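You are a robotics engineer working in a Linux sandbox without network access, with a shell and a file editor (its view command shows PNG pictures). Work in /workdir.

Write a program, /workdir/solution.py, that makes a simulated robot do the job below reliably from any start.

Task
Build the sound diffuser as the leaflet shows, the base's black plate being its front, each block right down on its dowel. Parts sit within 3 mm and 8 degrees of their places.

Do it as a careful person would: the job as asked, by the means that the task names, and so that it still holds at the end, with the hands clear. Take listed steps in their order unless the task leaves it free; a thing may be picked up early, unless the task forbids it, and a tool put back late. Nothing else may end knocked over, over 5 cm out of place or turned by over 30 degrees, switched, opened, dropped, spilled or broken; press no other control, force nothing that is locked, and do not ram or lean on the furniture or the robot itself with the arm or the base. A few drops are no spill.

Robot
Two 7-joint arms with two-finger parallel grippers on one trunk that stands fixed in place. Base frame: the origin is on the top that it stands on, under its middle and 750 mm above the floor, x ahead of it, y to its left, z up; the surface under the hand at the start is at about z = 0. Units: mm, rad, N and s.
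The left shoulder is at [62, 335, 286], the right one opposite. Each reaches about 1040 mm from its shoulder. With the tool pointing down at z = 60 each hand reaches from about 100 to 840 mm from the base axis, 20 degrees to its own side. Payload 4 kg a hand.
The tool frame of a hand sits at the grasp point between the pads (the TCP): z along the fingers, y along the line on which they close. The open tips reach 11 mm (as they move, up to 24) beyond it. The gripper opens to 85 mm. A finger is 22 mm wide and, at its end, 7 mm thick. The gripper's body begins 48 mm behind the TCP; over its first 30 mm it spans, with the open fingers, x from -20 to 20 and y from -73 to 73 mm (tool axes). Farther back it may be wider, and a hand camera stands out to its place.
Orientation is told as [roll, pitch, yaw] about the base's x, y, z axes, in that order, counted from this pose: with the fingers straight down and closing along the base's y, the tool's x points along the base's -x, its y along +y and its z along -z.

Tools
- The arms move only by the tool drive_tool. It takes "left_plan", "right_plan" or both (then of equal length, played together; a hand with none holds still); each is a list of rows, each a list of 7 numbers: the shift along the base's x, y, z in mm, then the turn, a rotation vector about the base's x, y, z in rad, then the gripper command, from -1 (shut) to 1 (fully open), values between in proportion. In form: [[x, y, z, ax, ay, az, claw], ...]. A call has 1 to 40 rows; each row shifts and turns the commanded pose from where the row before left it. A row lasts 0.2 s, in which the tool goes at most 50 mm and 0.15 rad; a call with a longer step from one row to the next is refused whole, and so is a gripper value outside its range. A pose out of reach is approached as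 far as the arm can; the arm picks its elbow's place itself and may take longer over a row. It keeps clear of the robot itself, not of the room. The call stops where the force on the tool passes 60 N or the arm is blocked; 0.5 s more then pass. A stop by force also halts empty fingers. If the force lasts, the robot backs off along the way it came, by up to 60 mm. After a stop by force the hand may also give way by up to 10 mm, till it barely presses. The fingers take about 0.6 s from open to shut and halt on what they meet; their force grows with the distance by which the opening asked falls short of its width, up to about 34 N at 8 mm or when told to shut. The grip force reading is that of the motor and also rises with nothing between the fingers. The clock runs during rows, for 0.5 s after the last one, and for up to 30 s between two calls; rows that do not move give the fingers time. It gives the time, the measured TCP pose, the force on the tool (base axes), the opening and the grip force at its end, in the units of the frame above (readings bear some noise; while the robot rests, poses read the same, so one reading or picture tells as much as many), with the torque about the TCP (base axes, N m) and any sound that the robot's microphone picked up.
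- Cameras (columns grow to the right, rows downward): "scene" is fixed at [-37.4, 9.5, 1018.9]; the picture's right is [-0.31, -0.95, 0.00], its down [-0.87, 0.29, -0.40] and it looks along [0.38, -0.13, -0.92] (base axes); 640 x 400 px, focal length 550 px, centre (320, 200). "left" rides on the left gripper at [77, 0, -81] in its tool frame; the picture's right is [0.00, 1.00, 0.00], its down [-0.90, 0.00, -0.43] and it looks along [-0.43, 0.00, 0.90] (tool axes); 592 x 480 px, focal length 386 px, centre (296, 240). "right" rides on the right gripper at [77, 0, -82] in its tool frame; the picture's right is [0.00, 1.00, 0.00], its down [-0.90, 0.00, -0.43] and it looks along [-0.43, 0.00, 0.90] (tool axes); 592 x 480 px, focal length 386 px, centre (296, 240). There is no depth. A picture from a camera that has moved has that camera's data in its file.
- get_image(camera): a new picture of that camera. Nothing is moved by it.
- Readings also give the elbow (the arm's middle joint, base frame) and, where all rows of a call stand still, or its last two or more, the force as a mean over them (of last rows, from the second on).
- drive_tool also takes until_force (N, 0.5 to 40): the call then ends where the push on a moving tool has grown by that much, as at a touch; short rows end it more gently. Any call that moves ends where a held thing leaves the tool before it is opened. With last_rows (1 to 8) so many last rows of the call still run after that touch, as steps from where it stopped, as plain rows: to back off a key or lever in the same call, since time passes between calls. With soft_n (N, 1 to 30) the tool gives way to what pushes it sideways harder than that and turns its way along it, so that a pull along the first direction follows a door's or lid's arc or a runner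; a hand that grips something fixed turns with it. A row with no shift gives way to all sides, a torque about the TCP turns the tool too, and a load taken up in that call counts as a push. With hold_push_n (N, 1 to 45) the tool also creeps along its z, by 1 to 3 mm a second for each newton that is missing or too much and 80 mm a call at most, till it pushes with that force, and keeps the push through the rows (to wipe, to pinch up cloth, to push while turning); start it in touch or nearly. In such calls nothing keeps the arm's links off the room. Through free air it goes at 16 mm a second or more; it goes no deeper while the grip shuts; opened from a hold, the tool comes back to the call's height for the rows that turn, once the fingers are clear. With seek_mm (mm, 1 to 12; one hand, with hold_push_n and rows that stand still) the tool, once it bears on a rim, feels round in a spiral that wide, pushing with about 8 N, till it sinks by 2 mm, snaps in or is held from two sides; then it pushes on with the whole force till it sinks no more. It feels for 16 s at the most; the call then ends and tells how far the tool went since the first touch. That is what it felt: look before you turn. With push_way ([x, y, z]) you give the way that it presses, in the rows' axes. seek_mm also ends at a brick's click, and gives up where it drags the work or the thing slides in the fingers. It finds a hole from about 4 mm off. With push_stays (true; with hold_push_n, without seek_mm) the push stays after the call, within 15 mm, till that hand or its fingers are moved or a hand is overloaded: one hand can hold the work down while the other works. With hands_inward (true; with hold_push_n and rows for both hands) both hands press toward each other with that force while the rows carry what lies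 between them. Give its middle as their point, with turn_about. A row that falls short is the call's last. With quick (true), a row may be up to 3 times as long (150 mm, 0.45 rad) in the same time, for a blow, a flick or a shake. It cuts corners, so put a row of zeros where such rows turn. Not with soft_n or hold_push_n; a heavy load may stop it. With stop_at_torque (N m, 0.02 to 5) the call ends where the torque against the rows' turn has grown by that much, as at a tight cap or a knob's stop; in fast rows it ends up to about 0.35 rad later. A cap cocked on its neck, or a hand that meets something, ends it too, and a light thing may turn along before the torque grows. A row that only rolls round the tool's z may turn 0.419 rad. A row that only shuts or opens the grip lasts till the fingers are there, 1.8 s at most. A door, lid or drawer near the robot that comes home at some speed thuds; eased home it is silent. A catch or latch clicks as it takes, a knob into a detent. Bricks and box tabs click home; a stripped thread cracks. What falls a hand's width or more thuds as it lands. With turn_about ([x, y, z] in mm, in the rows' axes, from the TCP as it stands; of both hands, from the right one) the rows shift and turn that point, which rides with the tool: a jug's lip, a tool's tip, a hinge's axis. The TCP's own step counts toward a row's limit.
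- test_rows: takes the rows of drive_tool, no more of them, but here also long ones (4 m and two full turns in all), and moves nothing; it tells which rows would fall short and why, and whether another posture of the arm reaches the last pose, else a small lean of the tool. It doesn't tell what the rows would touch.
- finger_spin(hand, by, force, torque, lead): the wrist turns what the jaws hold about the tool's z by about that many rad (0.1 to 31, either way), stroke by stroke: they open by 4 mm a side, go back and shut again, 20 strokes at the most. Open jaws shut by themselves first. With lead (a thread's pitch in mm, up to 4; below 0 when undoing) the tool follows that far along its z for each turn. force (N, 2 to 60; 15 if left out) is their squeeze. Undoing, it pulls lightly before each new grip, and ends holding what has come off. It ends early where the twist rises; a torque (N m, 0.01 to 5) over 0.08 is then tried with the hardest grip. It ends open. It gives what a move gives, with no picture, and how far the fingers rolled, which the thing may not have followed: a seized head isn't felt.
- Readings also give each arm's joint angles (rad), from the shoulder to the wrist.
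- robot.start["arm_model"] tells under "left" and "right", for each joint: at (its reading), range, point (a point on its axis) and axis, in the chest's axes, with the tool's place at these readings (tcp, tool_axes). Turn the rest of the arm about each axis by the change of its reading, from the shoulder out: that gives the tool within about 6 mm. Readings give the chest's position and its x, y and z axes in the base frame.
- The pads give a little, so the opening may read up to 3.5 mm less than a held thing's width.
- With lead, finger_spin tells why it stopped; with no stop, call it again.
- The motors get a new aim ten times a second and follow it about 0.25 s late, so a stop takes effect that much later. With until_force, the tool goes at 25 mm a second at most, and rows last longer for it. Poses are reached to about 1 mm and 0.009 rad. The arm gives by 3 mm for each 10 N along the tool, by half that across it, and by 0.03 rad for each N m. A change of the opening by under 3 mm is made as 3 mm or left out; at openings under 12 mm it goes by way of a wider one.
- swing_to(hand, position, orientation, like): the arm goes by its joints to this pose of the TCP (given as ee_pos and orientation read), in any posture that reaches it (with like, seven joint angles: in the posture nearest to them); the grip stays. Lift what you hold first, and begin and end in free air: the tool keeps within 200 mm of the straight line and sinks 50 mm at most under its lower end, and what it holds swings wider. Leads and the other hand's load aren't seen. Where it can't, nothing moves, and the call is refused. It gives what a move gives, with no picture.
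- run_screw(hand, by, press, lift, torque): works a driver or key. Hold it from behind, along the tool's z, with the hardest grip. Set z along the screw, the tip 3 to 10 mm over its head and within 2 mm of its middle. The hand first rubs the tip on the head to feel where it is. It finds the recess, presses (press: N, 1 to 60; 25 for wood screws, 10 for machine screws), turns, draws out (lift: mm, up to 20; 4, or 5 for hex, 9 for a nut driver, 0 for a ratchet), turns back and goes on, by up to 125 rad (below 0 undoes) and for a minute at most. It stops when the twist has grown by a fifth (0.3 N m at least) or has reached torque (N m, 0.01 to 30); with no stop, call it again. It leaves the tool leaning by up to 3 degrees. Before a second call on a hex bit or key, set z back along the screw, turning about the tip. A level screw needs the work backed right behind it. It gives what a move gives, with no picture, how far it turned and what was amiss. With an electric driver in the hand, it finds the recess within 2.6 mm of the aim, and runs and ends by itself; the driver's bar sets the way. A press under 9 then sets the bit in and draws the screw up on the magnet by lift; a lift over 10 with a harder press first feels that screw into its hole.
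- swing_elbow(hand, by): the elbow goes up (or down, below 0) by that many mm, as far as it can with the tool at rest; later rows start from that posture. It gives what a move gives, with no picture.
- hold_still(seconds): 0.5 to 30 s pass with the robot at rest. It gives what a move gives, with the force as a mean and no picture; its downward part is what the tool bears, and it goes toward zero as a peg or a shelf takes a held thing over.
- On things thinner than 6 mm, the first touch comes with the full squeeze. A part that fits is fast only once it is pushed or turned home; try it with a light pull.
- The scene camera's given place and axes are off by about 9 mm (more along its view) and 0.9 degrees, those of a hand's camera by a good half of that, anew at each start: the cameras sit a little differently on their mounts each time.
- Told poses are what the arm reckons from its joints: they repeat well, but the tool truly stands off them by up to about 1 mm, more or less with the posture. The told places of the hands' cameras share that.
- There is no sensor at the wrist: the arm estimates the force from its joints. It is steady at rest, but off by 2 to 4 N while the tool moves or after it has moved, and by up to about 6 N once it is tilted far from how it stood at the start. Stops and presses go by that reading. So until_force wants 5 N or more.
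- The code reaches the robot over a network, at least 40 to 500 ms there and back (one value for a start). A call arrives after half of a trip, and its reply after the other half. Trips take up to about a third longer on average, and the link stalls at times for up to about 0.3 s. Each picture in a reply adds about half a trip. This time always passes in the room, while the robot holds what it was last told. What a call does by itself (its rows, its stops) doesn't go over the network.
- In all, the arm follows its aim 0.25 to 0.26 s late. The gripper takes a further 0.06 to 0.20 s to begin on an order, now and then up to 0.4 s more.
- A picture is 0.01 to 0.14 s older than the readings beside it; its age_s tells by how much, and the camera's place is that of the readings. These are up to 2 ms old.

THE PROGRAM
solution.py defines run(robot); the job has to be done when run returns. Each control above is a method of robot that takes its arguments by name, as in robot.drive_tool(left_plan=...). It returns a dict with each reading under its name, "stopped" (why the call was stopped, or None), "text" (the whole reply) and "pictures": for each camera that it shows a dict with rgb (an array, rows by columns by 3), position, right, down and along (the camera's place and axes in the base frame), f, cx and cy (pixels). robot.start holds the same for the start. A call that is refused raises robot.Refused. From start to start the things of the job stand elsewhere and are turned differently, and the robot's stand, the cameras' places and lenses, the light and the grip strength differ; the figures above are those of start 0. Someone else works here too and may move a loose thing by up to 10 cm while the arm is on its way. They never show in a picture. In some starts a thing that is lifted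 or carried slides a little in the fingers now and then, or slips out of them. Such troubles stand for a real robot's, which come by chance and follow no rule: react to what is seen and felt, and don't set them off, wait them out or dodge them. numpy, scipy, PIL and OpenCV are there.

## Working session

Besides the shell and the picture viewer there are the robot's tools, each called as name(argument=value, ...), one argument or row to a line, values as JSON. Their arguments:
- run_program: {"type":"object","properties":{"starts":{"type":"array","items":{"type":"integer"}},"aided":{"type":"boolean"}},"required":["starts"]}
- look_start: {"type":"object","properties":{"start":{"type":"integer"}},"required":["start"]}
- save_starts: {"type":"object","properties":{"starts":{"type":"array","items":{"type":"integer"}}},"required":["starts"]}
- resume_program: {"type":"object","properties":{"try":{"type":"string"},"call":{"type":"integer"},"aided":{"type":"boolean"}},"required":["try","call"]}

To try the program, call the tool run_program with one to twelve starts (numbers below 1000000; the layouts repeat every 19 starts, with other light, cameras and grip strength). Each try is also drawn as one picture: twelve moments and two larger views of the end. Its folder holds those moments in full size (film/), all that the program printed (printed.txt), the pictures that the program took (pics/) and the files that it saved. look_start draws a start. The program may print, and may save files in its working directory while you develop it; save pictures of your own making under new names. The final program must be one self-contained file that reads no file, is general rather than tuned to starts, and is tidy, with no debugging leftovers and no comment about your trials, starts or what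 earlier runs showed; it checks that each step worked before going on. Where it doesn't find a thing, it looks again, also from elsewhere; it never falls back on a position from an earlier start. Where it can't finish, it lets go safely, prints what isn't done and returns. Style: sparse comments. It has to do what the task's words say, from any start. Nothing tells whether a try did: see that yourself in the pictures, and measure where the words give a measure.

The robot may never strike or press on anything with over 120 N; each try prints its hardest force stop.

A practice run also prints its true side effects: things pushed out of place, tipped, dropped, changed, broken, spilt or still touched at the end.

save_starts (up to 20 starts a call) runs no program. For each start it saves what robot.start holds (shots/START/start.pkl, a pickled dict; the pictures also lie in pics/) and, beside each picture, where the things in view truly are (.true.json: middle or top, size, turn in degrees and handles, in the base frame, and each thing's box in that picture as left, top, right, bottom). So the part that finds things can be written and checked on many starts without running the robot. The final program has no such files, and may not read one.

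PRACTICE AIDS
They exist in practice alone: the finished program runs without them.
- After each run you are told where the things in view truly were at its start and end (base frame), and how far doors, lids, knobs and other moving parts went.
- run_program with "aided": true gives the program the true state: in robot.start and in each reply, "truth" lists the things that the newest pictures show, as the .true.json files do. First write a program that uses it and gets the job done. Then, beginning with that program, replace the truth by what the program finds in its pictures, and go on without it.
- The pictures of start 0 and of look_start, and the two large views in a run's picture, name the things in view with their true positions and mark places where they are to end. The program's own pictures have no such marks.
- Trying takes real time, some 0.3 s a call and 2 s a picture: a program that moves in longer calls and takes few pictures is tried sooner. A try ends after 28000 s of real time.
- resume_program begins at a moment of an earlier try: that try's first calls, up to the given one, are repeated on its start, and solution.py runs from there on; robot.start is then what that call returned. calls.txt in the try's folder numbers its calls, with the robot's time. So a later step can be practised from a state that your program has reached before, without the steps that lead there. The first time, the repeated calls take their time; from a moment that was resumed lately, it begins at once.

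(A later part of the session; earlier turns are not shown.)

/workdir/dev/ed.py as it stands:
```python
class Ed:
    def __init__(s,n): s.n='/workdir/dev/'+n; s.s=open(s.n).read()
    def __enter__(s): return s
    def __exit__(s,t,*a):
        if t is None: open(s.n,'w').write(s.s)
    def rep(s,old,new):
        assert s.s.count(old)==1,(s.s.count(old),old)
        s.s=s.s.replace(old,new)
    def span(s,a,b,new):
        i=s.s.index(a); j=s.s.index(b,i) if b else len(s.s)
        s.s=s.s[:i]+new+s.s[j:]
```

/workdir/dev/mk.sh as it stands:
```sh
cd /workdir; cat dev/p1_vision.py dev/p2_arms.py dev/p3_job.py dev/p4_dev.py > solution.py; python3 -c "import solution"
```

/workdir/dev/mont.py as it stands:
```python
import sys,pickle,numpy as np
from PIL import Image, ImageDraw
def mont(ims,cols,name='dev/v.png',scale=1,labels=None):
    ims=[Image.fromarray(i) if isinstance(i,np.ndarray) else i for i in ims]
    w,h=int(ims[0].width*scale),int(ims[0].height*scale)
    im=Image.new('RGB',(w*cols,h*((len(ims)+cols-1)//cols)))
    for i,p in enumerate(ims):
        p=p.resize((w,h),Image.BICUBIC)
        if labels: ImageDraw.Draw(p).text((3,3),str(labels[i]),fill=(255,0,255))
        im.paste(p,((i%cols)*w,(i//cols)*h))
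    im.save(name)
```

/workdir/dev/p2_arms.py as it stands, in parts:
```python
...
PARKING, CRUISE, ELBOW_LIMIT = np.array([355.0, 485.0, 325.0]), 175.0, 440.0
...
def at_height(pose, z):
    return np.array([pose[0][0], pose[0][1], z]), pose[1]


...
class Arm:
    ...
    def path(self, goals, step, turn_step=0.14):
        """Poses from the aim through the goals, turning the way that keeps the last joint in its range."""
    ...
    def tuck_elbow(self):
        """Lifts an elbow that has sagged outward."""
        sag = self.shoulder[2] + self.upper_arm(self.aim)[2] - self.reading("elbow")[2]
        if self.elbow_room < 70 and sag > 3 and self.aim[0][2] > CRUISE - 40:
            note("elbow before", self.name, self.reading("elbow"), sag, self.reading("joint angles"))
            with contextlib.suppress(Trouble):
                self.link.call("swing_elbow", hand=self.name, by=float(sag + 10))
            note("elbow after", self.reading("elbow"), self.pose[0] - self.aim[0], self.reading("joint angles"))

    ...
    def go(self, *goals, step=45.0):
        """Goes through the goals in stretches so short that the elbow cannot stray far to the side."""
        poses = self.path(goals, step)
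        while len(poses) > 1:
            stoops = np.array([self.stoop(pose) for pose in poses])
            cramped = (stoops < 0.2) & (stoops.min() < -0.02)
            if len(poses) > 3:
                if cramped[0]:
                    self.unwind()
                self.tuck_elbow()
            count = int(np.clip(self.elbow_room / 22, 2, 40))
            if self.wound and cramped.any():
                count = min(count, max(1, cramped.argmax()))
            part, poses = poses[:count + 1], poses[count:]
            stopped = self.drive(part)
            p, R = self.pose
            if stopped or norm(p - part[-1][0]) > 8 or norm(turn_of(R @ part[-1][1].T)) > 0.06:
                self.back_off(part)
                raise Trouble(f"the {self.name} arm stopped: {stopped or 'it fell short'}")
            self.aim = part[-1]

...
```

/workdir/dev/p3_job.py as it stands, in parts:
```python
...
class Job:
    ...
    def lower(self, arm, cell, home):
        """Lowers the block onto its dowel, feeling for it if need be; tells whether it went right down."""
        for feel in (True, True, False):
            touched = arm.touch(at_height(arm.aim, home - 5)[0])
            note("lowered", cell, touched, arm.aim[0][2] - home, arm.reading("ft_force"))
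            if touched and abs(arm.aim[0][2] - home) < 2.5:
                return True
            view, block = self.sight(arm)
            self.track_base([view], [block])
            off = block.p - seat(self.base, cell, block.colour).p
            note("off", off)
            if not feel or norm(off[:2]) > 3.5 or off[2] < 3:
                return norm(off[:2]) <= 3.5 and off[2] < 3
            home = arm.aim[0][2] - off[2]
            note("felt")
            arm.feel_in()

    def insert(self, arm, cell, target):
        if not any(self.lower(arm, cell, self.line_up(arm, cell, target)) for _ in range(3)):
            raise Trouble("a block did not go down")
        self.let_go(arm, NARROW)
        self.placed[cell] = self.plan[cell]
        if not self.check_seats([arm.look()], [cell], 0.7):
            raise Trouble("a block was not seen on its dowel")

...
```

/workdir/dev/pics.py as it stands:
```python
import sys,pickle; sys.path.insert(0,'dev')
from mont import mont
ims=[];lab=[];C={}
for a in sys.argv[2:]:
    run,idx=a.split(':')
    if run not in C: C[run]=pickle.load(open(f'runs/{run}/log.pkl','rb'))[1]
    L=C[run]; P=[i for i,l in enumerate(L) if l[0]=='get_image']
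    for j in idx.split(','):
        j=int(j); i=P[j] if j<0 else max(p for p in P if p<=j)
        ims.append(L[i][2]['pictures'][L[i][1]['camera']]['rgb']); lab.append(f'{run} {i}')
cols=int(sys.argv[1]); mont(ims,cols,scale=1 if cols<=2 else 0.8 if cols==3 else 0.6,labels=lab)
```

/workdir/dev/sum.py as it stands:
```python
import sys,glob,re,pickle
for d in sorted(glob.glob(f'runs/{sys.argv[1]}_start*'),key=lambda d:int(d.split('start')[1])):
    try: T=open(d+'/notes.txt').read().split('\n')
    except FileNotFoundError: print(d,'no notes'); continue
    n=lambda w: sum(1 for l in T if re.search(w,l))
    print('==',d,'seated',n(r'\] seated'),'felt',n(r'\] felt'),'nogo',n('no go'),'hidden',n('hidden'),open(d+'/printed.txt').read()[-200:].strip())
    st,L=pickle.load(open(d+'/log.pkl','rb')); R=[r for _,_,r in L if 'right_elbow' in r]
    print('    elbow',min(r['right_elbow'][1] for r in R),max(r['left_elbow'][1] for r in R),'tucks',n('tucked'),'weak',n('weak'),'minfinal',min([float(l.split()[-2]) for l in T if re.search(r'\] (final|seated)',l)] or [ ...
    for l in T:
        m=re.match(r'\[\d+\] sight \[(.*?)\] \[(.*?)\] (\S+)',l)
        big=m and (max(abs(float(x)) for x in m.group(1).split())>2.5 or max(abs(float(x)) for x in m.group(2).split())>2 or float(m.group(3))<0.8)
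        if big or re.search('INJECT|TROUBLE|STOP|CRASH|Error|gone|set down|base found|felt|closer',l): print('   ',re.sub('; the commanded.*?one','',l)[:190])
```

View /workdir/runs/027_start18/film.png

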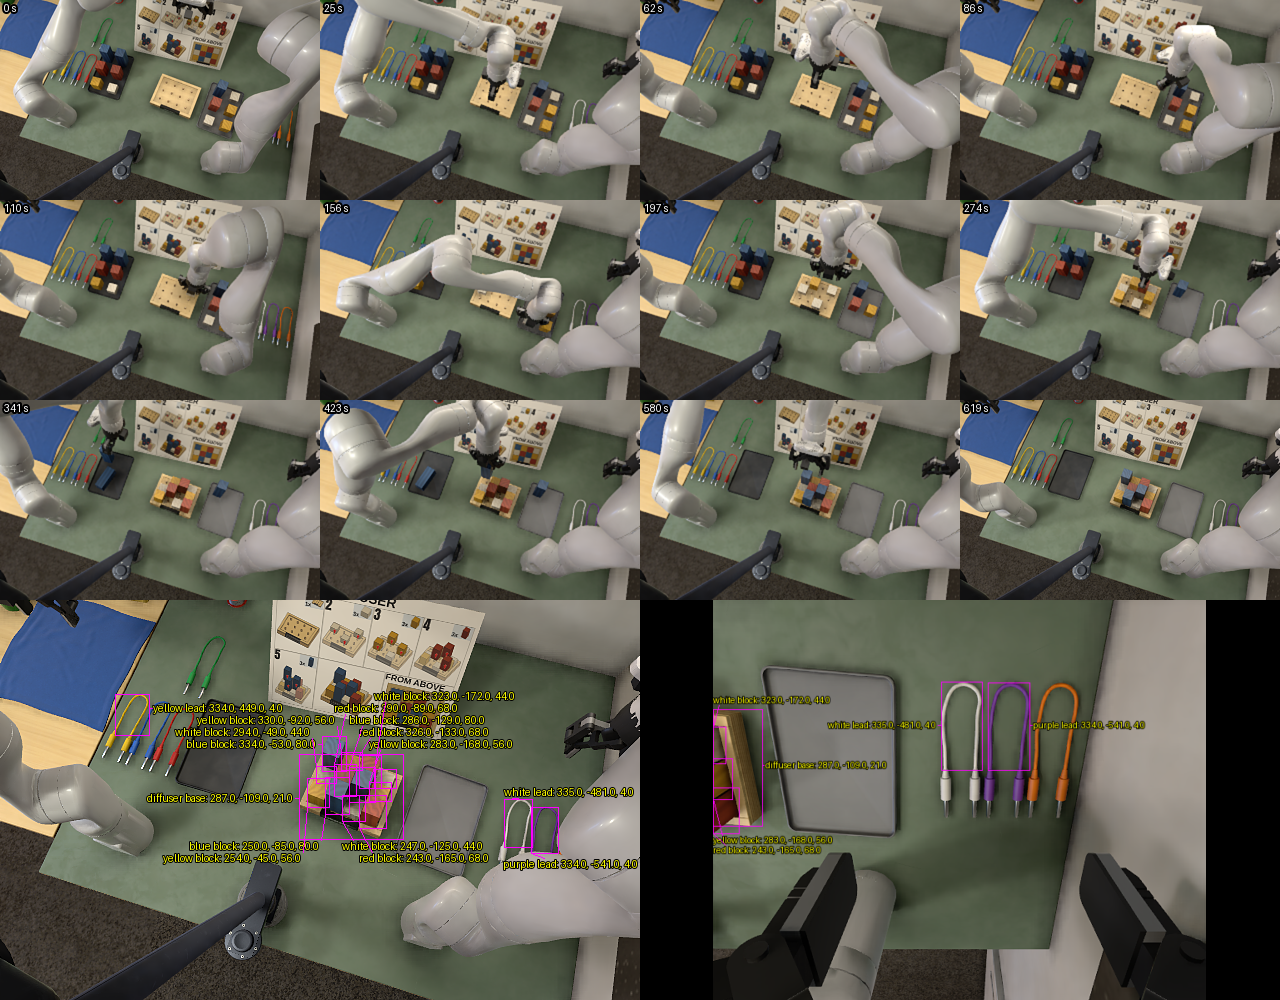

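```bash
cd /workdir && grep -h 'elbow after' runs/02[17]*/notes.txt | cut -c1-90 | head -8; grep -h 'elbow after' runs/02[17]*/notes.txt | wc -l; cat > /tmp/e15.py <<'EOF'
import sys; sys.path.insert(0,'/workdir/dev')
from ed import Ed
with Ed('p2_arms.py') as e:
    e.rep('if self.elbow_room < 70 and sag > 3 and self.aim[0][2] > CRUISE - 40:','if self.elbow_room < (70 if self.aim[0][2] > CRUISE - 40 else 40) and sag > 3:')
    e.rep('self.elbow_room / 22, 2, 40','self.elbow_room / 32, 2, 40')
with Ed('p3_job.py') as e:
    e.rep('at_height(arm.aim, home - 5)','at_height(arm.aim, home - 8)')
EOF
python3 /tmp/e15.py; sh dev/mk.sh
```

```text
[631] elbow after [140. 362. 698.] [1.04 0.71 0.42] [-0.29  0.21 -0.81  1.88 -0.09  1.1   
[221] elbow after [ 176. -323.  690.] [-0.01 -1.29 -0.13] [ 0.12  0.29 -0.6   2.05 -0.14  
[259] elbow after [ 182.1 -325.8  689. ] [ 1.38 -0.57  0.47] [ 0.09  0.3  -0.64  2.04 -0.1
[245] elbow after [ 172.1 -329.   692.2] [-0.83 -0.85 -0.47] [ 0.07  0.28 -0.66  2.16  0.1
[612] elbow after [  -9.9 -374.1  697.7] [-0.42  0.25 -0.08] [ 0.48 -0.21  0.62  2.05  0.0
[1] elbow after [ 258. -380.  654.] [0. 0. 0.] [-0.22  0.5   0.48  1.43 -0.23  1.27 -2.42]
[3] elbow after [ 241.1 -381.2  662. ] [ 0.37 -0.01  0.11] [-0.24  0.46  0.42  1.46 -0.19 
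[361] elbow after [138.  357.8 698.1] [-0.98  0.81  1.32] [-0.25  0.21 -0.87  1.91 -0.09  
13
```

run_program(
  starts=[130,103,162,154,133,101,145,188,177,139],
  aided=true,
)

```text
start 130: the program ran to its end; ended at 563 s after 449 calls; force stops 0; side effects: none; picture: runs/028_start130/film.png
truly, at the start (base frame, mm): diffuser base middle [264.0, -108.0, 21.0], turned -93.0 degrees; yellow block middle [239.0, 245.0, 32.0], turned -88.0 degrees; blue block middle [381.0, 245.0, 56.0], turned -90.0 degrees; white block middle [229.0, -284.0, 20.0], turned -94.0 degrees; red block middle [310.0, 245.0, 44.0], turned -87.0 degrees; white block middle [239.0, 173.0, 20.0], turned -89.0 degrees; red block middle [300.0, -287.0, 44.0], turned -93.0 degrees; blue block middle [371.0, -289.0, 56.0], turned -95.0 degrees; yellow block middle [226.0, -356.0, 32.0], turned -90.0 degrees; blue block middle [381.0, 173.0, 56.0], turned -90.0 degrees; yellow block middle [297.0, -359.0, 32.0], turned -94.0 degrees; red block middle [310.0, 173.0, 44.0], turned -87.0 degrees; white block middle [368.0, -361.0, 20.0], turned -91.0 degrees; leaflet middle [607.0, -91.0, 133.0], turned -98.0 degrees; white lead middle [335.0, -481.0, 4.0]; purple lead middle [334.0, -541.0, 4.0]
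truly, at the end (base frame, mm): diffuser base middle [264.0, -108.0, 21.0], turned -93.0 degrees; yellow block middle [262.0, -168.0, 56.0], turned -92.0 degrees; blue block middle [226.0, -86.0, 80.0], turned -93.0 degrees; white block middle [224.0, -126.0, 44.0], turned 177.0 degrees; red block middle [222.0, -165.0, 68.0], turned -93.0 degrees; white block middle [268.0, -48.0, 44.0], turned -93.0 degrees; red block middle [304.0, -130.0, 68.0], turned -3.0 degrees; blue block middle [264.0, -128.0, 80.0], turned -92.0 degrees; yellow block middle [306.0, -90.0, 56.0], turned -93.0 degrees; blue block middle [308.0, -50.0, 80.0], turned -93.0 degrees; yellow block middle [228.0, -45.0, 56.0], turned -3.0 degrees; red block middle [266.0, -88.0, 68.0], turned -93.0 degrees; white block middle [301.0, -169.0, 44.0], turned -3.0 degrees; white lead middle [335.0, -481.0, 4.0]; yellow lead middle [334.0, 449.0, 4.0]; purple lead middle [334.0, -541.0, 4.0]

start 103: the program ran to its end; ended at 672 s after 516 calls; force stops 0; side effects: none; picture: runs/028_start103/film.png
truly, at the start (base frame, mm): diffuser base middle [266.0, -114.0, 21.0], turned -102.0 degrees; yellow block middle [209.0, 242.0, 32.0], turned -88.0 degrees; blue block middle [351.0, 241.0, 56.0], turned -90.0 degrees; white block middle [239.0, -285.0, 20.0], turned -92.0 degrees; red block middle [280.0, 242.0, 44.0], turned -87.0 degrees; white block middle [208.0, 170.0, 20.0], turned -89.0 degrees; red block middle [310.0, -285.0, 44.0], turned -91.0 degrees; blue block middle [381.0, -285.0, 56.0], turned -93.0 degrees; yellow block middle [239.0, -357.0, 32.0], turned -88.0 degrees; blue block middle [350.0, 169.0, 56.0], turned -90.0 degrees; yellow block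 middle [310.0, -357.0, 32.0], turned -92.0 degrees; red block middle [279.0, 170.0, 44.0], turned -87.0 degrees; white block middle [381.0, -357.0, 20.0], turned -89.0 degrees; leaflet middle [593.0, -64.0, 133.0], turned -85.0 degrees; white lead middle [335.0, -481.0, 4.0]; purple lead middle [334.0, -541.0, 4.0]
truly, at the end (base frame, mm): diffuser base middle [269.0, -132.0, 21.0], turned -98.0 degrees; yellow block middle [261.0, -191.0, 56.0], turned -98.0 degrees; blue block middle [233.0, -107.0, 80.0], turned -98.0 degrees; white block middle [228.0, -146.0, 44.0], turned -96.0 degrees; red block middle [222.0, -186.0, 68.0], turned -99.0 degrees; white block middle [278.0, -73.0, 44.0], turned -99.0 degrees; red block middle [306.0, -157.0, 68.0], turned -7.0 degrees; blue block middle [267.0, -152.0, 80.0], turned -95.0 degrees; yellow block middle [312.0, -118.0, 56.0], turned -98.0 degrees; blue block middle [318.0, -78.0, 80.0], turned -99.0 degrees; yellow block middle [238.0, -67.0, 56.0], turned -101.0 degrees; red block middle [273.0, -112.0, 68.0], turned -97.0 degrees; white block middle [301.0, -197.0, 44.0], turned -7.0 degrees; white lead middle [335.0, -481.0, 4.0]; yellow lead middle [334.0, 449.0, 4.0]; purple lead middle [334.0, -541.0, 4.0]

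start 162: the program ran to its end; ended at 905 s after 746 calls; force stops 0; side effects: none; picture: runs/028_start162/film.png
truly, at the start (base frame, mm): diffuser base middle [258.0, -108.0, 21.0], turned -112.0 degrees; yellow block middle [173.0, 242.0, 32.0], turned -88.0 degrees; blue block middle [315.0, 242.0, 56.0], turned -90.0 degrees; white block middle [189.0, -285.0, 20.0], turned -92.0 degrees; red block middle [244.0, 242.0, 44.0], turned -87.0 degrees; white block middle [174.0, 170.0, 20.0], turned -89.0 degrees; red block middle [260.0, -285.0, 44.0], turned -91.0 degrees; blue block middle [331.0, -285.0, 56.0], turned -93.0 degrees; yellow block middle [189.0, -357.0, 32.0], turned -88.0 degrees; blue block middle [316.0, 170.0, 56.0], turned -90.0 degrees; yellow block middle [260.0, -357.0, 32.0], turned -92.0 degrees; red block middle [245.0, 170.0, 44.0], turned -87.0 degrees; white block middle [331.0, -357.0, 20.0], turned -89.0 degrees; leaflet middle [525.0, -64.0, 133.0], turned -80.0 degrees; white lead middle [285.0, -481.0, 4.0]; purple lead middle [284.0, -541.0, 4.0]
truly, at the end (base frame, mm): diffuser base middle [258.0, -108.0, 21.0], turned -112.0 degrees; yellow block middle [304.0, -105.0, 56.0], turned -111.0 degrees; blue block middle [319.0, -68.0, 80.0], turned -111.0 degrees; white block middle [274.0, -179.0, 44.0], turned -112.0 degrees; red block middle [200.0, -150.0, 68.0], turned -112.0 degrees; white block middle [281.0, -53.0, 44.0], turned -22.0 degrees; red block middle [289.0, -142.0, 68.0], turned -21.0 degrees; blue block middle [252.0, -127.0, 80.0], turned -112.0 degrees; yellow block middle [245.0, -38.0, 56.0], turned -22.0 degrees; blue block middle [230.0, -75.0, 80.0], turned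 -112.0 degrees; yellow block middle [237.0, -164.0, 56.0], turned -22.0 degrees; red block middle [267.0, -90.0, 68.0], turned -113.0 degrees; white block middle [215.0, -112.0, 44.0], turned -112.0 degrees; white lead middle [285.0, -481.0, 4.0]; yellow lead middle [284.0, 449.0, 4.0]; purple lead middle [284.0, -541.0, 4.0]

start 154: the program ran to its end; ended at 602 s after 492 calls; force stops 0; side effects: none; picture: runs/028_start154/film.png
truly, at the start (base frame, mm): diffuser base middle [280.0, -115.0, 21.0], turned -90.0 degrees; yellow block middle [239.0, 245.0, 32.0], turned -88.0 degrees; blue block middle [381.0, 245.0, 56.0], turned -90.0 degrees; white block middle [234.0, -295.0, 20.0], turned -87.0 degrees; red block middle [310.0, 245.0, 44.0], turned -87.0 degrees; red block middle [305.0, -289.0, 44.0], turned -86.0 degrees; blue block middle [376.0, -282.0, 56.0], turned -88.0 degrees; yellow block middle [241.0, -367.0, 32.0], turned -83.0 degrees; blue block middle [381.0, 173.0, 56.0], turned -90.0 degrees; yellow block middle [312.0, -360.0, 32.0], turned -87.0 degrees; red block middle [310.0, 173.0, 44.0], turned -87.0 degrees; white block middle [382.0, -354.0, 20.0], turned -84.0 degrees; leaflet middle [569.0, -88.0, 133.0], turned -95.0 degrees; white lead middle [335.0, -481.0, 4.0]; purple lead middle [334.0, -541.0, 4.0]; white plug middle [242.0, -501.0, 7.0], turned -90.0 degrees
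truly, at the end (base frame, mm): diffuser base middle [280.0, -115.0, 21.0], turned -90.0 degrees; yellow block middle [281.0, -175.0, 56.0], turned -90.0 degrees; blue block middle [241.0, -95.0, 80.0], turned -90.0 degrees; white block middle [241.0, -135.0, 44.0], turned 180.0 degrees; red block middle [241.0, -175.0, 68.0], turned -90.0 degrees; white block middle [281.0, -55.0, 44.0], turned -90.0 degrees; red block middle [321.0, -135.0, 68.0], turned 1.0 degrees; blue block middle [281.0, -135.0, 80.0], turned -89.0 degrees; yellow block middle [321.0, -95.0, 56.0], turned -89.0 degrees; blue block middle [320.0, -55.0, 80.0], turned -90.0 degrees; yellow block middle [241.0, -55.0, 56.0], turned 0.0 degrees; red block middle [281.0, -95.0, 68.0], turned -89.0 degrees; white block middle [321.0, -175.0, 44.0], turned 1.0 degrees; white lead middle [335.0, -481.0, 4.0]; yellow lead middle [334.0, 449.0, 4.0]; purple lead middle [334.0, -541.0, 4.0]

start 133: the program ran to its end; ended at 641 s after 511 calls; force stops 0; side effects: none; picture: runs/028_start133/film.png
truly, at the start (base frame, mm): diffuser base middle [290.0, -121.0, 21.0], turned -83.0 degrees; yellow block middle [239.0, 245.0, 32.0], turned -88.0 degrees; blue block middle [381.0, 245.0, 56.0], turned -90.0 degrees; white block middle [233.0, -282.0, 20.0], turned -96.0 degrees; red block middle [310.0, 245.0, 44.0], turned -87.0 degrees; white block middle [239.0, 173.0, 20.0], turned -89.0 degrees; red block middle [304.0, -287.0, 44.0], turned -95.0 degrees; blue block middle [375.0, -292.0, 56.0], turned -97.0 degrees; yellow block middle [228.0, -354.0, 32.0], turned -92.0 degrees; blue block middle [381.0, 173.0, 56.0], turned -90.0 degrees; yellow block middle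 [299.0, -359.0, 32.0], turned -96.0 degrees; red block middle [310.0, 173.0, 44.0], turned -87.0 degrees; white block middle [370.0, -364.0, 20.0], turned -93.0 degrees; leaflet middle [577.0, -83.0, 133.0], turned -94.0 degrees; white lead middle [335.0, -481.0, 4.0]; purple lead middle [334.0, -541.0, 4.0]
truly, at the end (base frame, mm): diffuser base middle [290.0, -121.0, 21.0], turned -83.0 degrees; yellow block middle [298.0, -180.0, 56.0], turned -84.0 degrees; blue block middle [293.0, -140.0, 80.0], turned -175.0 degrees; white block middle [253.0, -145.0, 44.0], turned -174.0 degrees; red block middle [258.0, -185.0, 68.0], turned -83.0 degrees; white block middle [284.0, -61.0, 44.0], turned -85.0 degrees; red block middle [333.0, -136.0, 68.0], turned -174.0 degrees; blue block middle [249.0, -105.0, 80.0], turned -83.0 degrees; yellow block middle [328.0, -96.0, 56.0], turned -83.0 degrees; blue block middle [324.0, -56.0, 80.0], turned -173.0 degrees; yellow block middle [244.0, -65.0, 56.0], turned 96.0 degrees; red block middle [289.0, -100.0, 68.0], turned -83.0 degrees; white block middle [338.0, -175.0, 44.0], turned 7.0 degrees; white lead middle [335.0, -481.0, 4.0]; yellow lead middle [334.0, 449.0, 4.0]; purple lead middle [334.0, -541.0, 4.0]

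start 101: the program ran to its end; ended at 583 s after 478 calls; force stops 0; side effects: none; picture: runs/028_start101/film.png
truly, at the start (base frame, mm): diffuser base middle [282.0, -113.0, 21.0], turned -98.0 degrees; yellow block middle [239.0, 245.0, 32.0], turned -88.0 degrees; blue block middle [381.0, 245.0, 56.0], turned -90.0 degrees; white block middle [246.0, -291.0, 20.0], turned -90.0 degrees; red block middle [310.0, 245.0, 44.0], turned -87.0 degrees; white block middle [239.0, 173.0, 20.0], turned -89.0 degrees; red block middle [317.0, -289.0, 44.0], turned -89.0 degrees; blue block middle [388.0, -286.0, 56.0], turned -91.0 degrees; yellow block middle [249.0, -363.0, 32.0], turned -86.0 degrees; blue block middle [381.0, 173.0, 56.0], turned -90.0 degrees; yellow block middle [320.0, -361.0, 32.0], turned -90.0 degrees; red block middle [310.0, 173.0, 44.0], turned -87.0 degrees; white block middle [391.0, -358.0, 20.0], turned -87.0 degrees; leaflet middle [597.0, -92.0, 133.0], turned -95.0 degrees; white lead middle [335.0, -481.0, 4.0]; purple lead middle [334.0, -541.0, 4.0]
truly, at the end (base frame, mm): diffuser base middle [282.0, -113.0, 21.0], turned -98.0 degrees; yellow block middle [274.0, -173.0, 56.0], turned -99.0 degrees; blue block middle [280.0, -133.0, 80.0], turned 171.0 degrees; white block middle [292.0, -54.0, 44.0], turned -99.0 degrees; red block middle [235.0, -167.0, 68.0], turned -98.0 degrees; white block middle [314.0, -179.0, 44.0], turned -98.0 degrees; red block middle [319.0, -139.0, 68.0], turned 171.0 degrees; blue block middle [246.0, -88.0, 80.0], turned -97.0 degrees; yellow block middle [252.0, -48.0, 56.0], turned -8.0 degrees; blue block middle [331.0, -60.0, 80.0], turned -99.0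 degrees; yellow block middle [325.0, -100.0, 56.0], turned -7.0 degrees; red block middle [286.0, -94.0, 68.0], turned -98.0 degrees; white block middle [240.0, -127.0, 44.0], turned -8.0 degrees; white lead middle [335.0, -481.0, 4.0]; purple lead middle [334.0, -541.0, 4.0]; blue lead middle [334.0, 389.0, 4.0]

start 145: the program ran to its end; ended at 554 s after 431 calls; force stops 0; side effects: none; picture: runs/028_start145/film.png
truly, at the start (base frame, mm): diffuser base middle [282.0, -127.0, 21.0], turned -88.0 degrees; yellow block middle [239.0, 245.0, 32.0], turned -88.0 degrees; blue block middle [381.0, 245.0, 56.0], turned -90.0 degrees; white block middle [226.0, -282.0, 20.0], turned -93.0 degrees; red block middle [310.0, 245.0, 44.0], turned -87.0 degrees; white block middle [239.0, 173.0, 20.0], turned -89.0 degrees; red block middle [297.0, -283.0, 44.0], turned -92.0 degrees; blue block middle [368.0, -285.0, 56.0], turned -94.0 degrees; yellow block middle [224.0, -354.0, 32.0], turned -89.0 degrees; blue block middle [381.0, 173.0, 56.0], turned -90.0 degrees; yellow block middle [295.0, -355.0, 32.0], turned -93.0 degrees; red block middle [310.0, 173.0, 44.0], turned -87.0 degrees; white block middle [366.0, -357.0, 20.0], turned -90.0 degrees; leaflet middle [577.0, -89.0, 133.0], turned -84.0 degrees; purple lead middle [334.0, -541.0, 4.0]; white lead middle [335.0, -481.0, 4.0]
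truly, at the end (base frame, mm): diffuser base middle [282.0, -127.0, 21.0], turned -88.0 degrees; yellow block middle [285.0, -186.0, 56.0], turned -88.0 degrees; blue block middle [243.0, -108.0, 80.0], turned -88.0 degrees; white block middle [244.0, -148.0, 44.0], turned -178.0 degrees; red block middle [245.0, -188.0, 68.0], turned -88.0 degrees; white block middle [281.0, -66.0, 44.0], turned -88.0 degrees; red block middle [324.0, -145.0, 68.0], turned 2.0 degrees; blue block middle [321.0, -65.0, 80.0], turned -88.0 degrees; yellow block middle [323.0, -105.0, 56.0], turned -88.0 degrees; blue block middle [284.0, -147.0, 80.0], turned -88.0 degrees; yellow block middle [241.0, -68.0, 56.0], turned 2.0 degrees; red block middle [283.0, -107.0, 68.0], turned -87.0 degrees; white block middle [325.0, -185.0, 44.0], turned 2.0 degrees; white lead middle [335.0, -481.0, 4.0]; purple lead middle [334.0, -541.0, 4.0]; white plug middle [242.0, -501.0, 7.0], turned -90.0 degrees

start 188: the program ran to its end; ended at 617 s after 500 calls; force stops 0; side effects: none; picture: runs/028_start188/film.png
truly, at the start (base frame, mm): diffuser base middle [204.0, -72.0, 21.0], turned -80.0 degrees; yellow block middle [189.0, 295.0, 32.0], turned -88.0 degrees; blue block middle [331.0, 295.0, 56.0], turned -90.0 degrees; white block middle [189.0, -235.0, 20.0], turned -92.0 degrees; red block middle [260.0, 295.0, 44.0], turned -87.0 degrees; red block middle [260.0, -235.0, 44.0], turned -91.0 degrees; blue block middle [331.0, -235.0, 56.0], turned -93.0 degrees; yellow block middle [189.0, -307.0, 32.0], turned -88.0 degrees; blue block middle [331.0, 223.0, 56.0], turned -90.0 degrees; yellow block middle [260.0, -307.0, 32.0], turned -92.0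 degrees; red block middle [260.0, 223.0, 44.0], turned -87.0 degrees; white block middle [331.0, -307.0, 20.0], turned -89.0 degrees; leaflet middle [522.0, -32.0, 133.0], turned -92.0 degrees; grey block tray middle [260.0, -271.0, 6.0], turned -90.0 degrees; purple lead middle [284.0, -491.0, 4.0]; white lead middle [285.0, -431.0, 4.0]
truly, at the end (base frame, mm): diffuser base middle [204.0, -72.0, 21.0], turned -80.0 degrees; yellow block middle [155.0, -19.0, 56.0], turned -80.0 degrees; blue block middle [162.0, -59.0, 80.0], turned -80.0 degrees; white block middle [255.0, -124.0, 44.0], turned -170.0 degrees; red block middle [201.0, -52.0, 68.0], turned -80.0 degrees; white block middle [168.0, -98.0, 44.0], turned -80.0 degrees; red block middle [176.0, -138.0, 68.0], turned -80.0 degrees; blue block middle [208.0, -91.0, 80.0], turned -80.0 degrees; yellow block middle [215.0, -130.0, 56.0], turned -80.0 degrees; blue block middle [234.0, -5.0, 80.0], turned -80.0 degrees; yellow block middle [241.0, -45.0, 56.0], turned -80.0 degrees; red block middle [248.0, -84.0, 68.0], turned -170.0 degrees; white block middle [195.0, -12.0, 44.0], turned -80.0 degrees; purple lead middle [284.0, -491.0, 4.0]; yellow lead middle [284.0, 499.0, 4.0]; blue lead middle [284.0, 439.0, 4.0]

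start 177: the program ran to its end; ended at 839 s after 663 calls; force stops 0; side effects: none; picture: runs/028_start177/film.png
truly, at the start (base frame, mm): diffuser base middle [282.0, -113.0, 21.0], turned -98.0 degrees; yellow block middle [239.0, 245.0, 32.0], turned -88.0 degrees; blue block middle [381.0, 245.0, 56.0], turned -90.0 degrees; white block middle [246.0, -291.0, 20.0], turned -90.0 degrees; red block middle [310.0, 245.0, 44.0], turned -87.0 degrees; white block middle [239.0, 173.0, 20.0], turned -89.0 degrees; red block middle [317.0, -289.0, 44.0], turned -89.0 degrees; blue block middle [388.0, -286.0, 56.0], turned -91.0 degrees; yellow block middle [249.0, -363.0, 32.0], turned -86.0 degrees; blue block middle [381.0, 173.0, 56.0], turned -90.0 degrees; yellow block middle [320.0, -361.0, 32.0], turned -90.0 degrees; red block middle [310.0, 173.0, 44.0], turned -87.0 degrees; white block middle [391.0, -358.0, 20.0], turned -87.0 degrees; leaflet middle [597.0, -92.0, 133.0], turned -95.0 degrees; purple lead middle [334.0, -541.0, 4.0]; orange lead middle [334.0, -601.0, 4.0]
truly, at the end (base frame, mm): diffuser base middle [282.0, -113.0, 21.0], turned -98.0 degrees; yellow block middle [274.0, -173.0, 56.0], turned -98.0 degrees; blue block middle [280.0, -134.0, 80.0], turned 171.0 degrees; white block middle [314.0, -178.0, 44.0], turned -98.0 degrees; red block middle [235.0, -167.0, 68.0], turned -98.0 degrees; white block middle [241.0, -128.0, 44.0], turned -98.0 degrees; red block middle [286.0, -93.0, 68.0], turned -98.0 degrees; blue block middle [246.0, -88.0, 80.0], turned -98.0 degrees; yellow block middle [252.0, -48.0, 56.0], turned -8.0 degrees; blue block middle [331.0, -60.0, 80.0], turned -98.0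 degrees; yellow block middle [325.0, -100.0, 56.0], turned -8.0 degrees; red block middle [320.0, -139.0, 68.0], turned 171.0 degrees; white block middle [292.0, -54.0, 44.0], turned 172.0 degrees; white lead middle [335.0, -481.0, 4.0]; purple lead middle [334.0, -541.0, 4.0]; white plug middle [242.0, -501.0, 7.0], turned -90.0 degrees

start 139: the program ran to its end; ended at 572 s after 445 calls; force stops 0; side effects: none; picture: runs/028_start139/film.png
truly, at the start (base frame, mm): diffuser base middle [282.0, -113.0, 21.0], turned -98.0 degrees; yellow block middle [239.0, 245.0, 32.0], turned -88.0 degrees; blue block middle [381.0, 245.0, 56.0], turned -90.0 degrees; white block middle [246.0, -291.0, 20.0], turned -90.0 degrees; red block middle [310.0, 245.0, 44.0], turned -87.0 degrees; red block middle [317.0, -289.0, 44.0], turned -89.0 degrees; blue block middle [388.0, -286.0, 56.0], turned -91.0 degrees; yellow block middle [249.0, -363.0, 32.0], turned -86.0 degrees; blue block middle [381.0, 173.0, 56.0], turned -90.0 degrees; yellow block middle [320.0, -361.0, 32.0], turned -90.0 degrees; red block middle [310.0, 173.0, 44.0], turned -87.0 degrees; white block middle [391.0, -358.0, 20.0], turned -87.0 degrees; leaflet middle [597.0, -92.0, 133.0], turned -95.0 degrees; white lead middle [335.0, -481.0, 4.0]; purple lead middle [334.0, -541.0, 4.0]; orange lead middle [334.0, -601.0, 4.0]
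truly, at the end (base frame, mm): diffuser base middle [282.0, -113.0, 21.0], turned -98.0 degrees; yellow block middle [274.0, -173.0, 56.0], turned -99.0 degrees; blue block middle [280.0, -133.0, 80.0], turned 172.0 degrees; white block middle [240.0, -127.0, 44.0], turned -99.0 degrees; red block middle [235.0, -167.0, 68.0], turned -99.0 degrees; white block middle [292.0, -54.0, 44.0], turned -99.0 degrees; red block middle [319.0, -139.0, 68.0], turned 172.0 degrees; blue block middle [246.0, -88.0, 80.0], turned -99.0 degrees; yellow block middle [252.0, -48.0, 56.0], turned -8.0 degrees; blue block middle [331.0, -60.0, 80.0], turned -98.0 degrees; yellow block middle [325.0, -99.0, 56.0], turned -8.0 degrees; red block middle [286.0, -94.0, 68.0], turned -98.0 degrees; white block middle [313.0, -178.0, 44.0], turned -8.0 degrees; white lead middle [335.0, -481.0, 4.0]; yellow lead middle [334.0, 449.0, 4.0]; purple lead middle [334.0, -541.0, 4.0]
```

```bash
cd /workdir; python3 dev/sum.py 028 | grep -v -e ' sight ' -e closer -e 'held thing left' | cut -c1-150; grep -E 'track base|lowered|\] off|seated' runs/028_start103/notes.txt | cut -c1-120 | awk '/track base/{split($0,a,"[][]"); k=int(substr(a[4],index(a[4],"-")+1)); if(k==last) next; last=k} {print}' | head -50
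```

```text
== runs/028_start101 seated 12 felt 0 nogo 0 hidden 1 
    elbow -348.1 360.0 tucks 8 weak 2 minfinal 0.91
== runs/028_start103 seated 12 felt 5 nogo 0 hidden 2 
    elbow -432.1 395.0 tucks 4 weak 0 minfinal 0.79
    [278] felt
    [284] base found <wood [ 265.6 -124.8   16.5] yaw -8.6 lean 0.0 err [-0.2  0.3 -0.5] 0.4 t0> 1.00
    [324] felt
    [330] base found <wood [ 266.9 -130.    16.7] yaw -8.7 lean 0.0 err [ 0.1  0.1 -0.3] 0.3 t0> 0.99
    [350] felt
    [373] felt
    [418] felt
    [434] base found <wood [ 270.7 -131.8   17. ] yaw -7.6 lean 0.0 err [ 0.9  0.3 -0. ] 0.4 t0> 0.42
== runs/028_start130 seated 12 felt 1 nogo 0 hidden 2 
    elbow -391.9 384.9 tucks 4 weak 0 minfinal 0.93
    [231] felt
    [232] STOP drive_tool stopped in row 3 (right hand): it sank and bears again, or is held from two sides [[227.20 -48.30 101.70]] 
== runs/028_start133 seated 12 felt 3 nogo 0 hidden 1 
    elbow -400.9 382.9 tucks 5 weak 0 minfinal 0.92
    [222] felt
    [223] STOP drive_tool stopped in row 3 (right hand): it sank and bears again, or is held from two sides [[242.50 -68.40 102.50]] 
    [234] felt
    [235] STOP drive_tool stopped in row 3 (right hand): it sank and bears again, or is held from two sides [[242.90 -69.00 102.40]] 
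    [246] felt
    [247] STOP drive_tool stopped in row 3 (right hand): it sank and bears again, or is held from two sides [[243.00 -67.60 102.50]] 
    [250] TROUBLE a block did not go down
    [256] set down [ 0.    0.   -0.68]
== runs/028_start139 seated 12 felt 0 nogo 0 hidden 2 
    elbow -363.1 379.7 tucks 5 weak 0 minfinal 0.9
== runs/028_start145 seated 12 felt 0 nogo 0 hidden 2 
    elbow -444.2 393.1 tucks 4 weak 0 minfinal 0.93
== runs/028_start154 seated 12 felt 1 nogo 0 hidden 2 
    elbow -373.0 391.0 tucks 5 weak 0 minfinal 0.73
    [211] TROUBLE a block slipped out of the fingers
    [386] felt
    [387] STOP drive_tool stopped in row 3 (right hand): it sank and bears again, or is held from two sides [[279.50 -137.90 134.70]] 
== runs/028_start162 seated 12 felt 0 nogo 0 hidden 3 
    elbow -578.9 427.9 tucks 10 weak 0 minfinal 0.91
    [314] TROUBLE a block slipped out of the fingers
    [415] TROUBLE a block slipped out of the fingers
    [515] set down [0.   0.   1.25]
    [545] set down [0.   0.   0.37]
    [547] STOP drive_tool stopped in row 2 (right hand): the arm was blocked [[377.90 -200.20 51.90]] 
    [548] STOP drive_tool stopped in row 1 (right hand): the arm was blocked (upper arm on something outside) [[379.60 -202.50 45.00]] 
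    [548] TROUBLE the right arm stopped: stopped in row 2 (right hand): the arm was blocked
    [610] set down [0.  0.  0.3]
    [629] set down [0.   0.   0.59]
== runs/028_start177 seated 12 felt 2 nogo 0 hidden 1 
    elbow -428.0 399.0 tucks 7 weak 0 minfinal 0.82
    [133] TROUBLE the fingers met something
    [209] TROUBLE a block slipped out of the fingers
    [285] set down [0.   0.   0.36]
    [301] set down [0.   0.   1.19]
    [340] set down [ 0.    0.   -1.24]
    [478] felt
    [479] STOP drive_tool stopped in row 3 (left hand): it sank and bears again, or is held from two sides [[285.50 -93.60 99.90]] 
    [573] felt
    [574] STOP drive_tool stopped in row 3 (right hand): it sank and bears again, or is held from two sides [[246.00 -87.20 123.80]] 
== runs/028_start188 seated 12 felt 1 nogo 0 hidden 2 
    elbow -366.0 393.1 tucks 8 weak 1 minfinal 0.79
    [95] TROUBLE the fingers met something
    [137] gone <yellow [189.1 294.7  31.7] yaw 2.7 lean 0.0 err [-18.9  22.7  -0.3] 2.7 t0> 0.35
    [193] set down [0.   0.   0.83]
    [399] base found <wood [206.  -71.8  17. ] yaw 9.8 lean 0.0 err [ 1.2  0.1 -0. ] -0.2 t0> 0.58
    [399] felt
    [403] base found <wood [206.  -71.8  17. ] yaw 9.9 lean 0.0 err [ 1.3  0.  -0. ] -0.1 t0> 0.58
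    [413] base found <wood [206.  -71.8  17. ] yaw 9.8 lean 0.0 err [ 1.2  0.  -0. ] -0.2 t0> 0.58
[149] track base <wood [ 266.6 -114.6   16.7] yaw -11.4 lean 0.0 err [-0.2 -0.4 -0.3] 0.6 t0> 1.00
[153] lowered (0, 3) True -1.07 [5.3 0.1 4.2]
[156] seated (0, 3) [0.3  0.13 0.01] -0.10 1.00 1
[172] lowered (1, 0) True -0.57 [ 2.8 -1.4  3.2]
[175] seated (1, 0) [0.25 0.2  0.06] 0.02 1.00 1
[194] track base <wood [ 266.  -113.    16.8] yaw -11.7 lean 0.0 err [-0.7  1.2 -0.2] 0.3 t0> 1.00
[196] track base <wood [ 266.1 -112.7   16.8] yaw -11.6 lean 0.0 err [-0.7  1.4 -0.2] 0.4 t0> 1.00
[202] lowered (2, 2) True 0.66 [ 0.7 -1.1  0.7]
[205] track base <wood [ 266.3 -113.1   16.9] yaw -11.7 lean 0.0 err [-0.5  1.  -0.1] 0.3 t0> 1.00
[205] seated (2, 2) [-0.29 -0.31  0.17] 0.17 1.00 1
[222] lowered (0, 1) True 0.66 [ 0.  -0.7  1.4]
[225] seated (0, 1) [ 0.55  0.47 -0.05] 0.35 0.98 1
[244] track base <wood [ 266.6 -114.2   16.7] yaw -11.4 lean 0.0 err [-0.2 -0.  -0.3] 0.6 t0> 1.00
[248] lowered (1, 3) True -0.03 [ 2.3 -1.   1.5]
[251] seated (1, 3) [-0.17 -0.38  0.03] 0.55 1.00 1
[273] track base <wood [ 267.3 -113.9   17. ] yaw -11.4 lean 0.0 err [0.5 0.3 0. ] 0.6 t0> 1.00
[275] track base <wood [ 267.6 -114.3   16.7] yaw -11.3 lean 0.0 err [ 0.8 -0.2 -0.3] 0.7 t0> 1.00
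[277] lowered (2, 0) True 12.11 [1.8 1.3 2. ]
[278] off [ 0.47 -0.01 12.36]
[281] lowered (2, 0) True 0.06 [3.2 1.6 0.7]
[284] track base <wood [ 267.4 -113.3   16.4] yaw -8.7 lean 0.0 err [ 1.6 11.8 -0.6] 0.3 t0> 0.71
[284] seated (2, 0) [-0.14  0.12  0.09] -2.49 0.96 1
[300] track base <wood [ 265.3 -125.3   16.7] yaw -8.7 lean 0.0 err [-0.5 -0.1 -0.3] 0.3 t0> 1.00
[304] lowered (0, 2) True -1.25 [ 2.3 -0.6  3. ]
[307] seated (0, 2) [ 0.05  0.22 -0.28] 0.09 1.00 1
[319] track base <wood [ 265.7 -124.9   17. ] yaw -8.7 lean 0.0 err [-0.1  0.2 -0. ] 0.3 t0> 1.00
[323] lowered (1, 1) True 53.74 [2.5 0.3 1.8]
[324] track base <wood [ 265.7 -125.    16.7] yaw -8.6 lean 0.0 err [-0.1  0.2 -0.3] 0.4 t0> 1.00
[324] off [-0.03  0.14 54.18]
[327] lowered (1, 1) True -2.12 [ 1.5 -1.5  1.3]
[330] seated (1, 1) [-0.91 -0.04  0.09] 0.64 1.00 1
[343] track base <wood [ 266.9 -129.9   17. ] yaw -8.8 lean 0.0 err [ 0.1  0.3 -0. ] 0.2 t0> 1.00
[349] lowered (2, 3) True 55.28 [ 2.  -1.   1.8]
[350] off [ 0.27  0.35 54.86]
[353] lowered (2, 3) True -2.34 [-2.1  0.1  4.6]
[356] track base <wood [ 269.2 -132.4   16.9] yaw -7.1 lean 0.0 err [-0.6  0.7 -0.1] -0.1 t0> 1.00
[356] seated (2, 3) [ 0.1  -0.06 -0.25] -0.84 1.00 1
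[370] track base <wood [ 270.1 -133.3   16.9] yaw -6.9 lean 0.0 err [ 0.3 -0.2 -0.1] 0.1 t0> 1.00
[372] lowered (0, 0) True 11.91 [ 3.7 -1.5  2.6]
[373] off [ 0.14  0.66 12.8 ]
[376] lowered (0, 0) True -1.40 [ 3.1 -0.3  2. ]
[379] track base <wood [ 270.3 -132.2   16.8] yaw -7.4 lean 0.0 err [ 0.5 -0.1 -0.2] 0.6 t0> 1.00
[379] seated (0, 0) [-0.11 -0.22  0.04] -0.94 0.93 1
[394] track base <wood [ 269.6 -131.9   17. ] yaw -7.5 lean 0.0 err [-0.2  0.2  0. ] 0.5 t0> 1.00
[398] lowered (1, 2) True 0.42 [ 0.6 -1.9  4.3]
[401] track base <wood [ 269.8 -132.    16.9] yaw -7.4 lean 0.0 err [ 0.   0.1 -0.1] 0.6 t0> 1.00
[401] seated (1, 2) [0.13 0.08 0.01] 0.43 1.00 1
[413] track base <wood [ 270.5 -131.7   17. ] yaw -7.6 lean 0.0 err [0.7 0.4 0. ] 0.4 t0> 1.00
[417] lowered (2, 1) True 78.91 [3.1 1.1 3.2]
[418] off [-0.17 -0.43 79.06]
```

```bash
cd /workdir && grep -E 'calibrated' runs/028_start103/notes.txt runs/028_start133/notes.txt | cut -c20-150; grep -E '^\[(26[0-9]|27[0-9]|31[0-9]|32[0-7]|41[0-9])\]' runs/028_start103/notes.txt | grep -E 'move|sight|gripped|lowered' | cut -c1-170; echo; grep -E '^\[(20[5-9]|2[1-4][0-9])\]' runs/028_start133/notes.txt | grep -E 'move|sight|gripped|lowered|off|track' | cut -c1-170;  python3 dev/pics.py 3 028_start103:274,277,318,323,417 028_start133:221
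```

```text
otes.txt:[38] calibrated left [ 1.69 -0.75 -3.68  0.   -0.    0.  ] [0.20 0.26 0.33 0.34 0.21 0.17 0.25] <wood [ 266.1 -113.3   17.
otes.txt:[86] calibrated right [-0.39 -3.55 -4.08 -0.    0.    0.  ] [0.26 0.26 0.32 0.39 0.41 0.31] <wood [ 267.1 -114.6   17. ] y
otes.txt:[37] calibrated left [ 0.16  3.92  3.54 -0.01  0.01  0.  ] [0.18 0.34 0.25 0.28 0.11 0.31] <wood [ 288.9 -119.3   17. ] ya
otes.txt:[82] calibrated right [-0.33  0.67 -7.14  0.    0.    0.  ] [0.29 0.17 0.36 0.32 0.23 0.33] <wood [ 290.7 -119.5   17. ] y
[264] gripped 38.10
[273] sight [-0.2  -0.05 -0.42] [ 0.22  0.22 -0.02] 1.00 <yellow [238.9 -49.2 170.3] yaw -101.4 lean 0.4 err [-0.1 -0.2 -0.7] 0.6 t1>
[275] sight [-0.8   0.1   0.41] [-0.11 -0.07 -0.02] 1.00 <yellow [240.  -47.6 100.2] yaw -101.4 lean 0.4 err [ 0.  -0.6 -0.8] 0.6 t0>
[277] lowered (2, 0) True 12.11 [1.8 1.3 2. ]
[278] sight [ 0.98 -0.04 -0.79] [-0.09 -0.29 -0.02] 0.89 <yellow [240.6 -47.4  68.4] yaw -101.4 lean 0.3 err [-0.4 -0.4  0.4] 0.6 t1>
[316] gripped 38.10
[319] sight [-0.11 -0.09  0.31] [-0.02  0.28 -0.14] 1.00 <red [ 268.3 -105.3  181.2] yaw 171.7 lean 0.5 err [-0.7  0.7 -0.8] -0.3 t0>
[321] sight [0.23 0.12 0.4 ] [-0.03  0.08 -0.13] 1.00 <red [ 268.  -105.3  159.8] yaw 171.4 lean 0.1 err [-1.   0.7 -1.2] -0.6 t0>
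[323] lowered (1, 1) True 53.74 [2.5 0.3 1.8]
[324] sight [ 0.07  0.22 -0.58] [-0.19  0.1  -0.08] 1.00 <red [ 268.7 -105.   122.2] yaw 171.4 lean 0.2 err [-1.3 -0.  -0.8] -0.6 t0>
[327] lowered (1, 1) True -2.12 [ 1.5 -1.5  1.3]
[410] gripped 38.10
[413] sight [-0.33 -0.03  1.2 ] [ 0.15  0.28 -0.01] 1.00 <blue [ 231.4 -106.7  194.6] yaw 172.4 lean 0.1 err [-0.6  0.3 -1.4] 0.4 t0>
[415] sight [-0.1   0.21  0.26] [ 0.05 -0.12 -0.03] 1.00 <blue [ 233.7 -106.1  191.7] yaw 172.5 lean 0.2 err [-0.3 -0.1 -1.3] 0.5 t0>
[417] lowered (2, 1) True 78.91 [3.1 1.1 3.2]
[418] sight [ 0.01 -0.43 -0.28] [ 0.01 -0.11 -0.03] 0.98 <blue [ 233.5 -107.1  159.1] yaw 172.5 lean 0.3 err [-0.5 -0.1 -0.9] 0.5 t0>

[209] gripped 37.80
[217] sight [-0.37 -0.3   1.01] [-0.08 -0.46  0.02] 1.00 <yellow [244.  -63.4 168.6] yaw -173.2 lean 0.8 err [-1.   0.6 -1.4] -0.2 t0>
[217] track base <wood [ 290.6 -119.4   17. ] yaw 6.7 lean 0.0 err [-0.2  1.5  0. ] -0.3 t0> 1.00
[219] sight [ 0.43 -0.04 -0.2 ] [-0.04  0.14  0.02] 0.95 <yellow [244.5 -65.  100.1] yaw -173.4 lean 0.2 err [-0.5  1.  -0.9] -0.4 t1>
[219] track base <wood [ 290.9 -119.8   16.8] yaw 6.6 lean 0.0 err [ 0.1  1.1 -0.2] -0.4 t0> 1.00
[221] lowered (2, 0) True 30.67 [ 1.1 -0.7  1.4]
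[222] sight [ 0.39 -0.05 -0.83] [ 0.02 -0.31 -0.01] 1.00 <yellow [245.5 -64.8  87.5] yaw -173.5 lean 0.1 err [-0.5  0.2 -0.5] -0.5 t1>
[222] track base <wood [ 291.  -119.6   16.8] yaw 6.6 lean 0.0 err [ 0.2  1.3 -0.2] -0.4 t0> 1.00
[222] off [ 1.19 -0.19 31.55]
[225] lowered (2, 0) True 13.75 [ 1.8 -0.9 -0.5]
[226] sight [-0.34 -0.16 -0.28] [ 0.09 -0.53  0.02] 0.96 <yellow [240.4 -67.9  70.1] yaw -173.6 lean 1.0 err [-0.6  1.1  0.1] -0.6 t0>
[226] track base <wood [ 291.1 -119.7   17. ] yaw 6.6 lean 0.0 err [0.3 1.2 0. ] -0.4 t0> 1.00
[226] off [-3.97 -3.16 14.08]
[229] sight [0.17 0.05 0.95] [-0.07  0.48  0.02] 0.96 <yellow [244.9 -64.9 169.2] yaw -173.6 lean 0.6 err [-0.1  1.1 -0.8] -0.6 t1>
[229] track base <wood [ 291.2 -119.3   17. ] yaw 6.6 lean 0.0 err [ 0.4  1.6 -0. ] -0.4 t0> 0.99
[231] sight [0.   0.2  0.22] [-0.08  0.42  0.01] 0.95 <yellow [244.4 -64.   99.8] yaw -173.1 lean 0.6 err [-0.6  1.  -1.2] -0.1 t1>
[231] track base <wood [ 291.  -119.6   16.8] yaw 6.6 lean 0.0 err [ 0.3  1.3 -0.2] -0.4 t0> 1.00
[233] lowered (2, 0) True 30.83 [ 0.  -0.9  1.2]
[234] sight [-0.12 -0.14 -1.32] [ 0.04 -1.11  0.01] 0.97 <yellow [245.1 -65.   88.2] yaw -173.6 lean 1.2 err [-0.9  1.   0.2] -0.6 t0>
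[234] track base <wood [ 290.8 -119.6   16.7] yaw 6.6 lean 0.0 err [ 0.1  1.3 -0.3] -0.4 t0> 1.00
[234] off [ 0.86 -0.41 32.21]
[237] lowered (2, 0) True 14.01 [ 0.8 -0.2  0.2]
[238] sight [0.07 0.17 0.02] [0.14 0.65 0.02] 1.00 <yellow [240.5 -68.8  70. ] yaw -173.6 lean 1.2 err [-0.5  0.2  0. ] 0.4 t0>
[238] track base <wood [ 291.1 -120.    17. ] yaw 6.6 lean 0.0 err [ 0.3  0.9 -0. ] -0.4 t0> 1.00
[238] off [-3.85 -3.77 14.01]
[241] sight [ 0.59 -0.25  0.3 ] [ 0.03  1.69 -0.02] 0.96 <yellow [244.9 -64.2 169.8] yaw -173.6 lean 1.8 err [-0.1  0.8 -0.2] -0.6 t1>
[241] track base <wood [ 291.3 -119.3   17.1] yaw 6.6 lean 0.0 err [0.5 1.7 0.1] -0.4 t0> 1.00
[243] sight [-0.61  0.45  0.48] [-0.05 -1.    0.05] 0.97 <yellow [243.9 -65.4  98.8] yaw -173.2 lean 0.9 err [-1.1  0.6 -1.2] -0.2 t1>
[243] track base <wood [ 290.9 -119.7   16.9] yaw 6.6 lean 0.0 err [ 0.2  1.2 -0.1] -0.4 t0> 1.00
[245] lowered (2, 0) True 30.57 [ 2.4 -1.8  0.2]
[246] sight [-0.01 -0.27 -0.04] [-0.11 -0.76  0.04] 1.00 <yellow [244.9 -64.1  87.6] yaw -173.7 lean 0.9 err [-1.1  0.9 -0.4] -0.7 t0>
[246] track base <wood [ 291.1 -119.6   16.7] yaw 6.6 lean 0.0 err [ 0.3  1.3 -0.3] -0.4 t0> 1.00
[246] off [ 0.45  0.54 31.57]
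[249] lowered (2, 0) True 13.37 [ 1.5 -1.4 -0.5]
```

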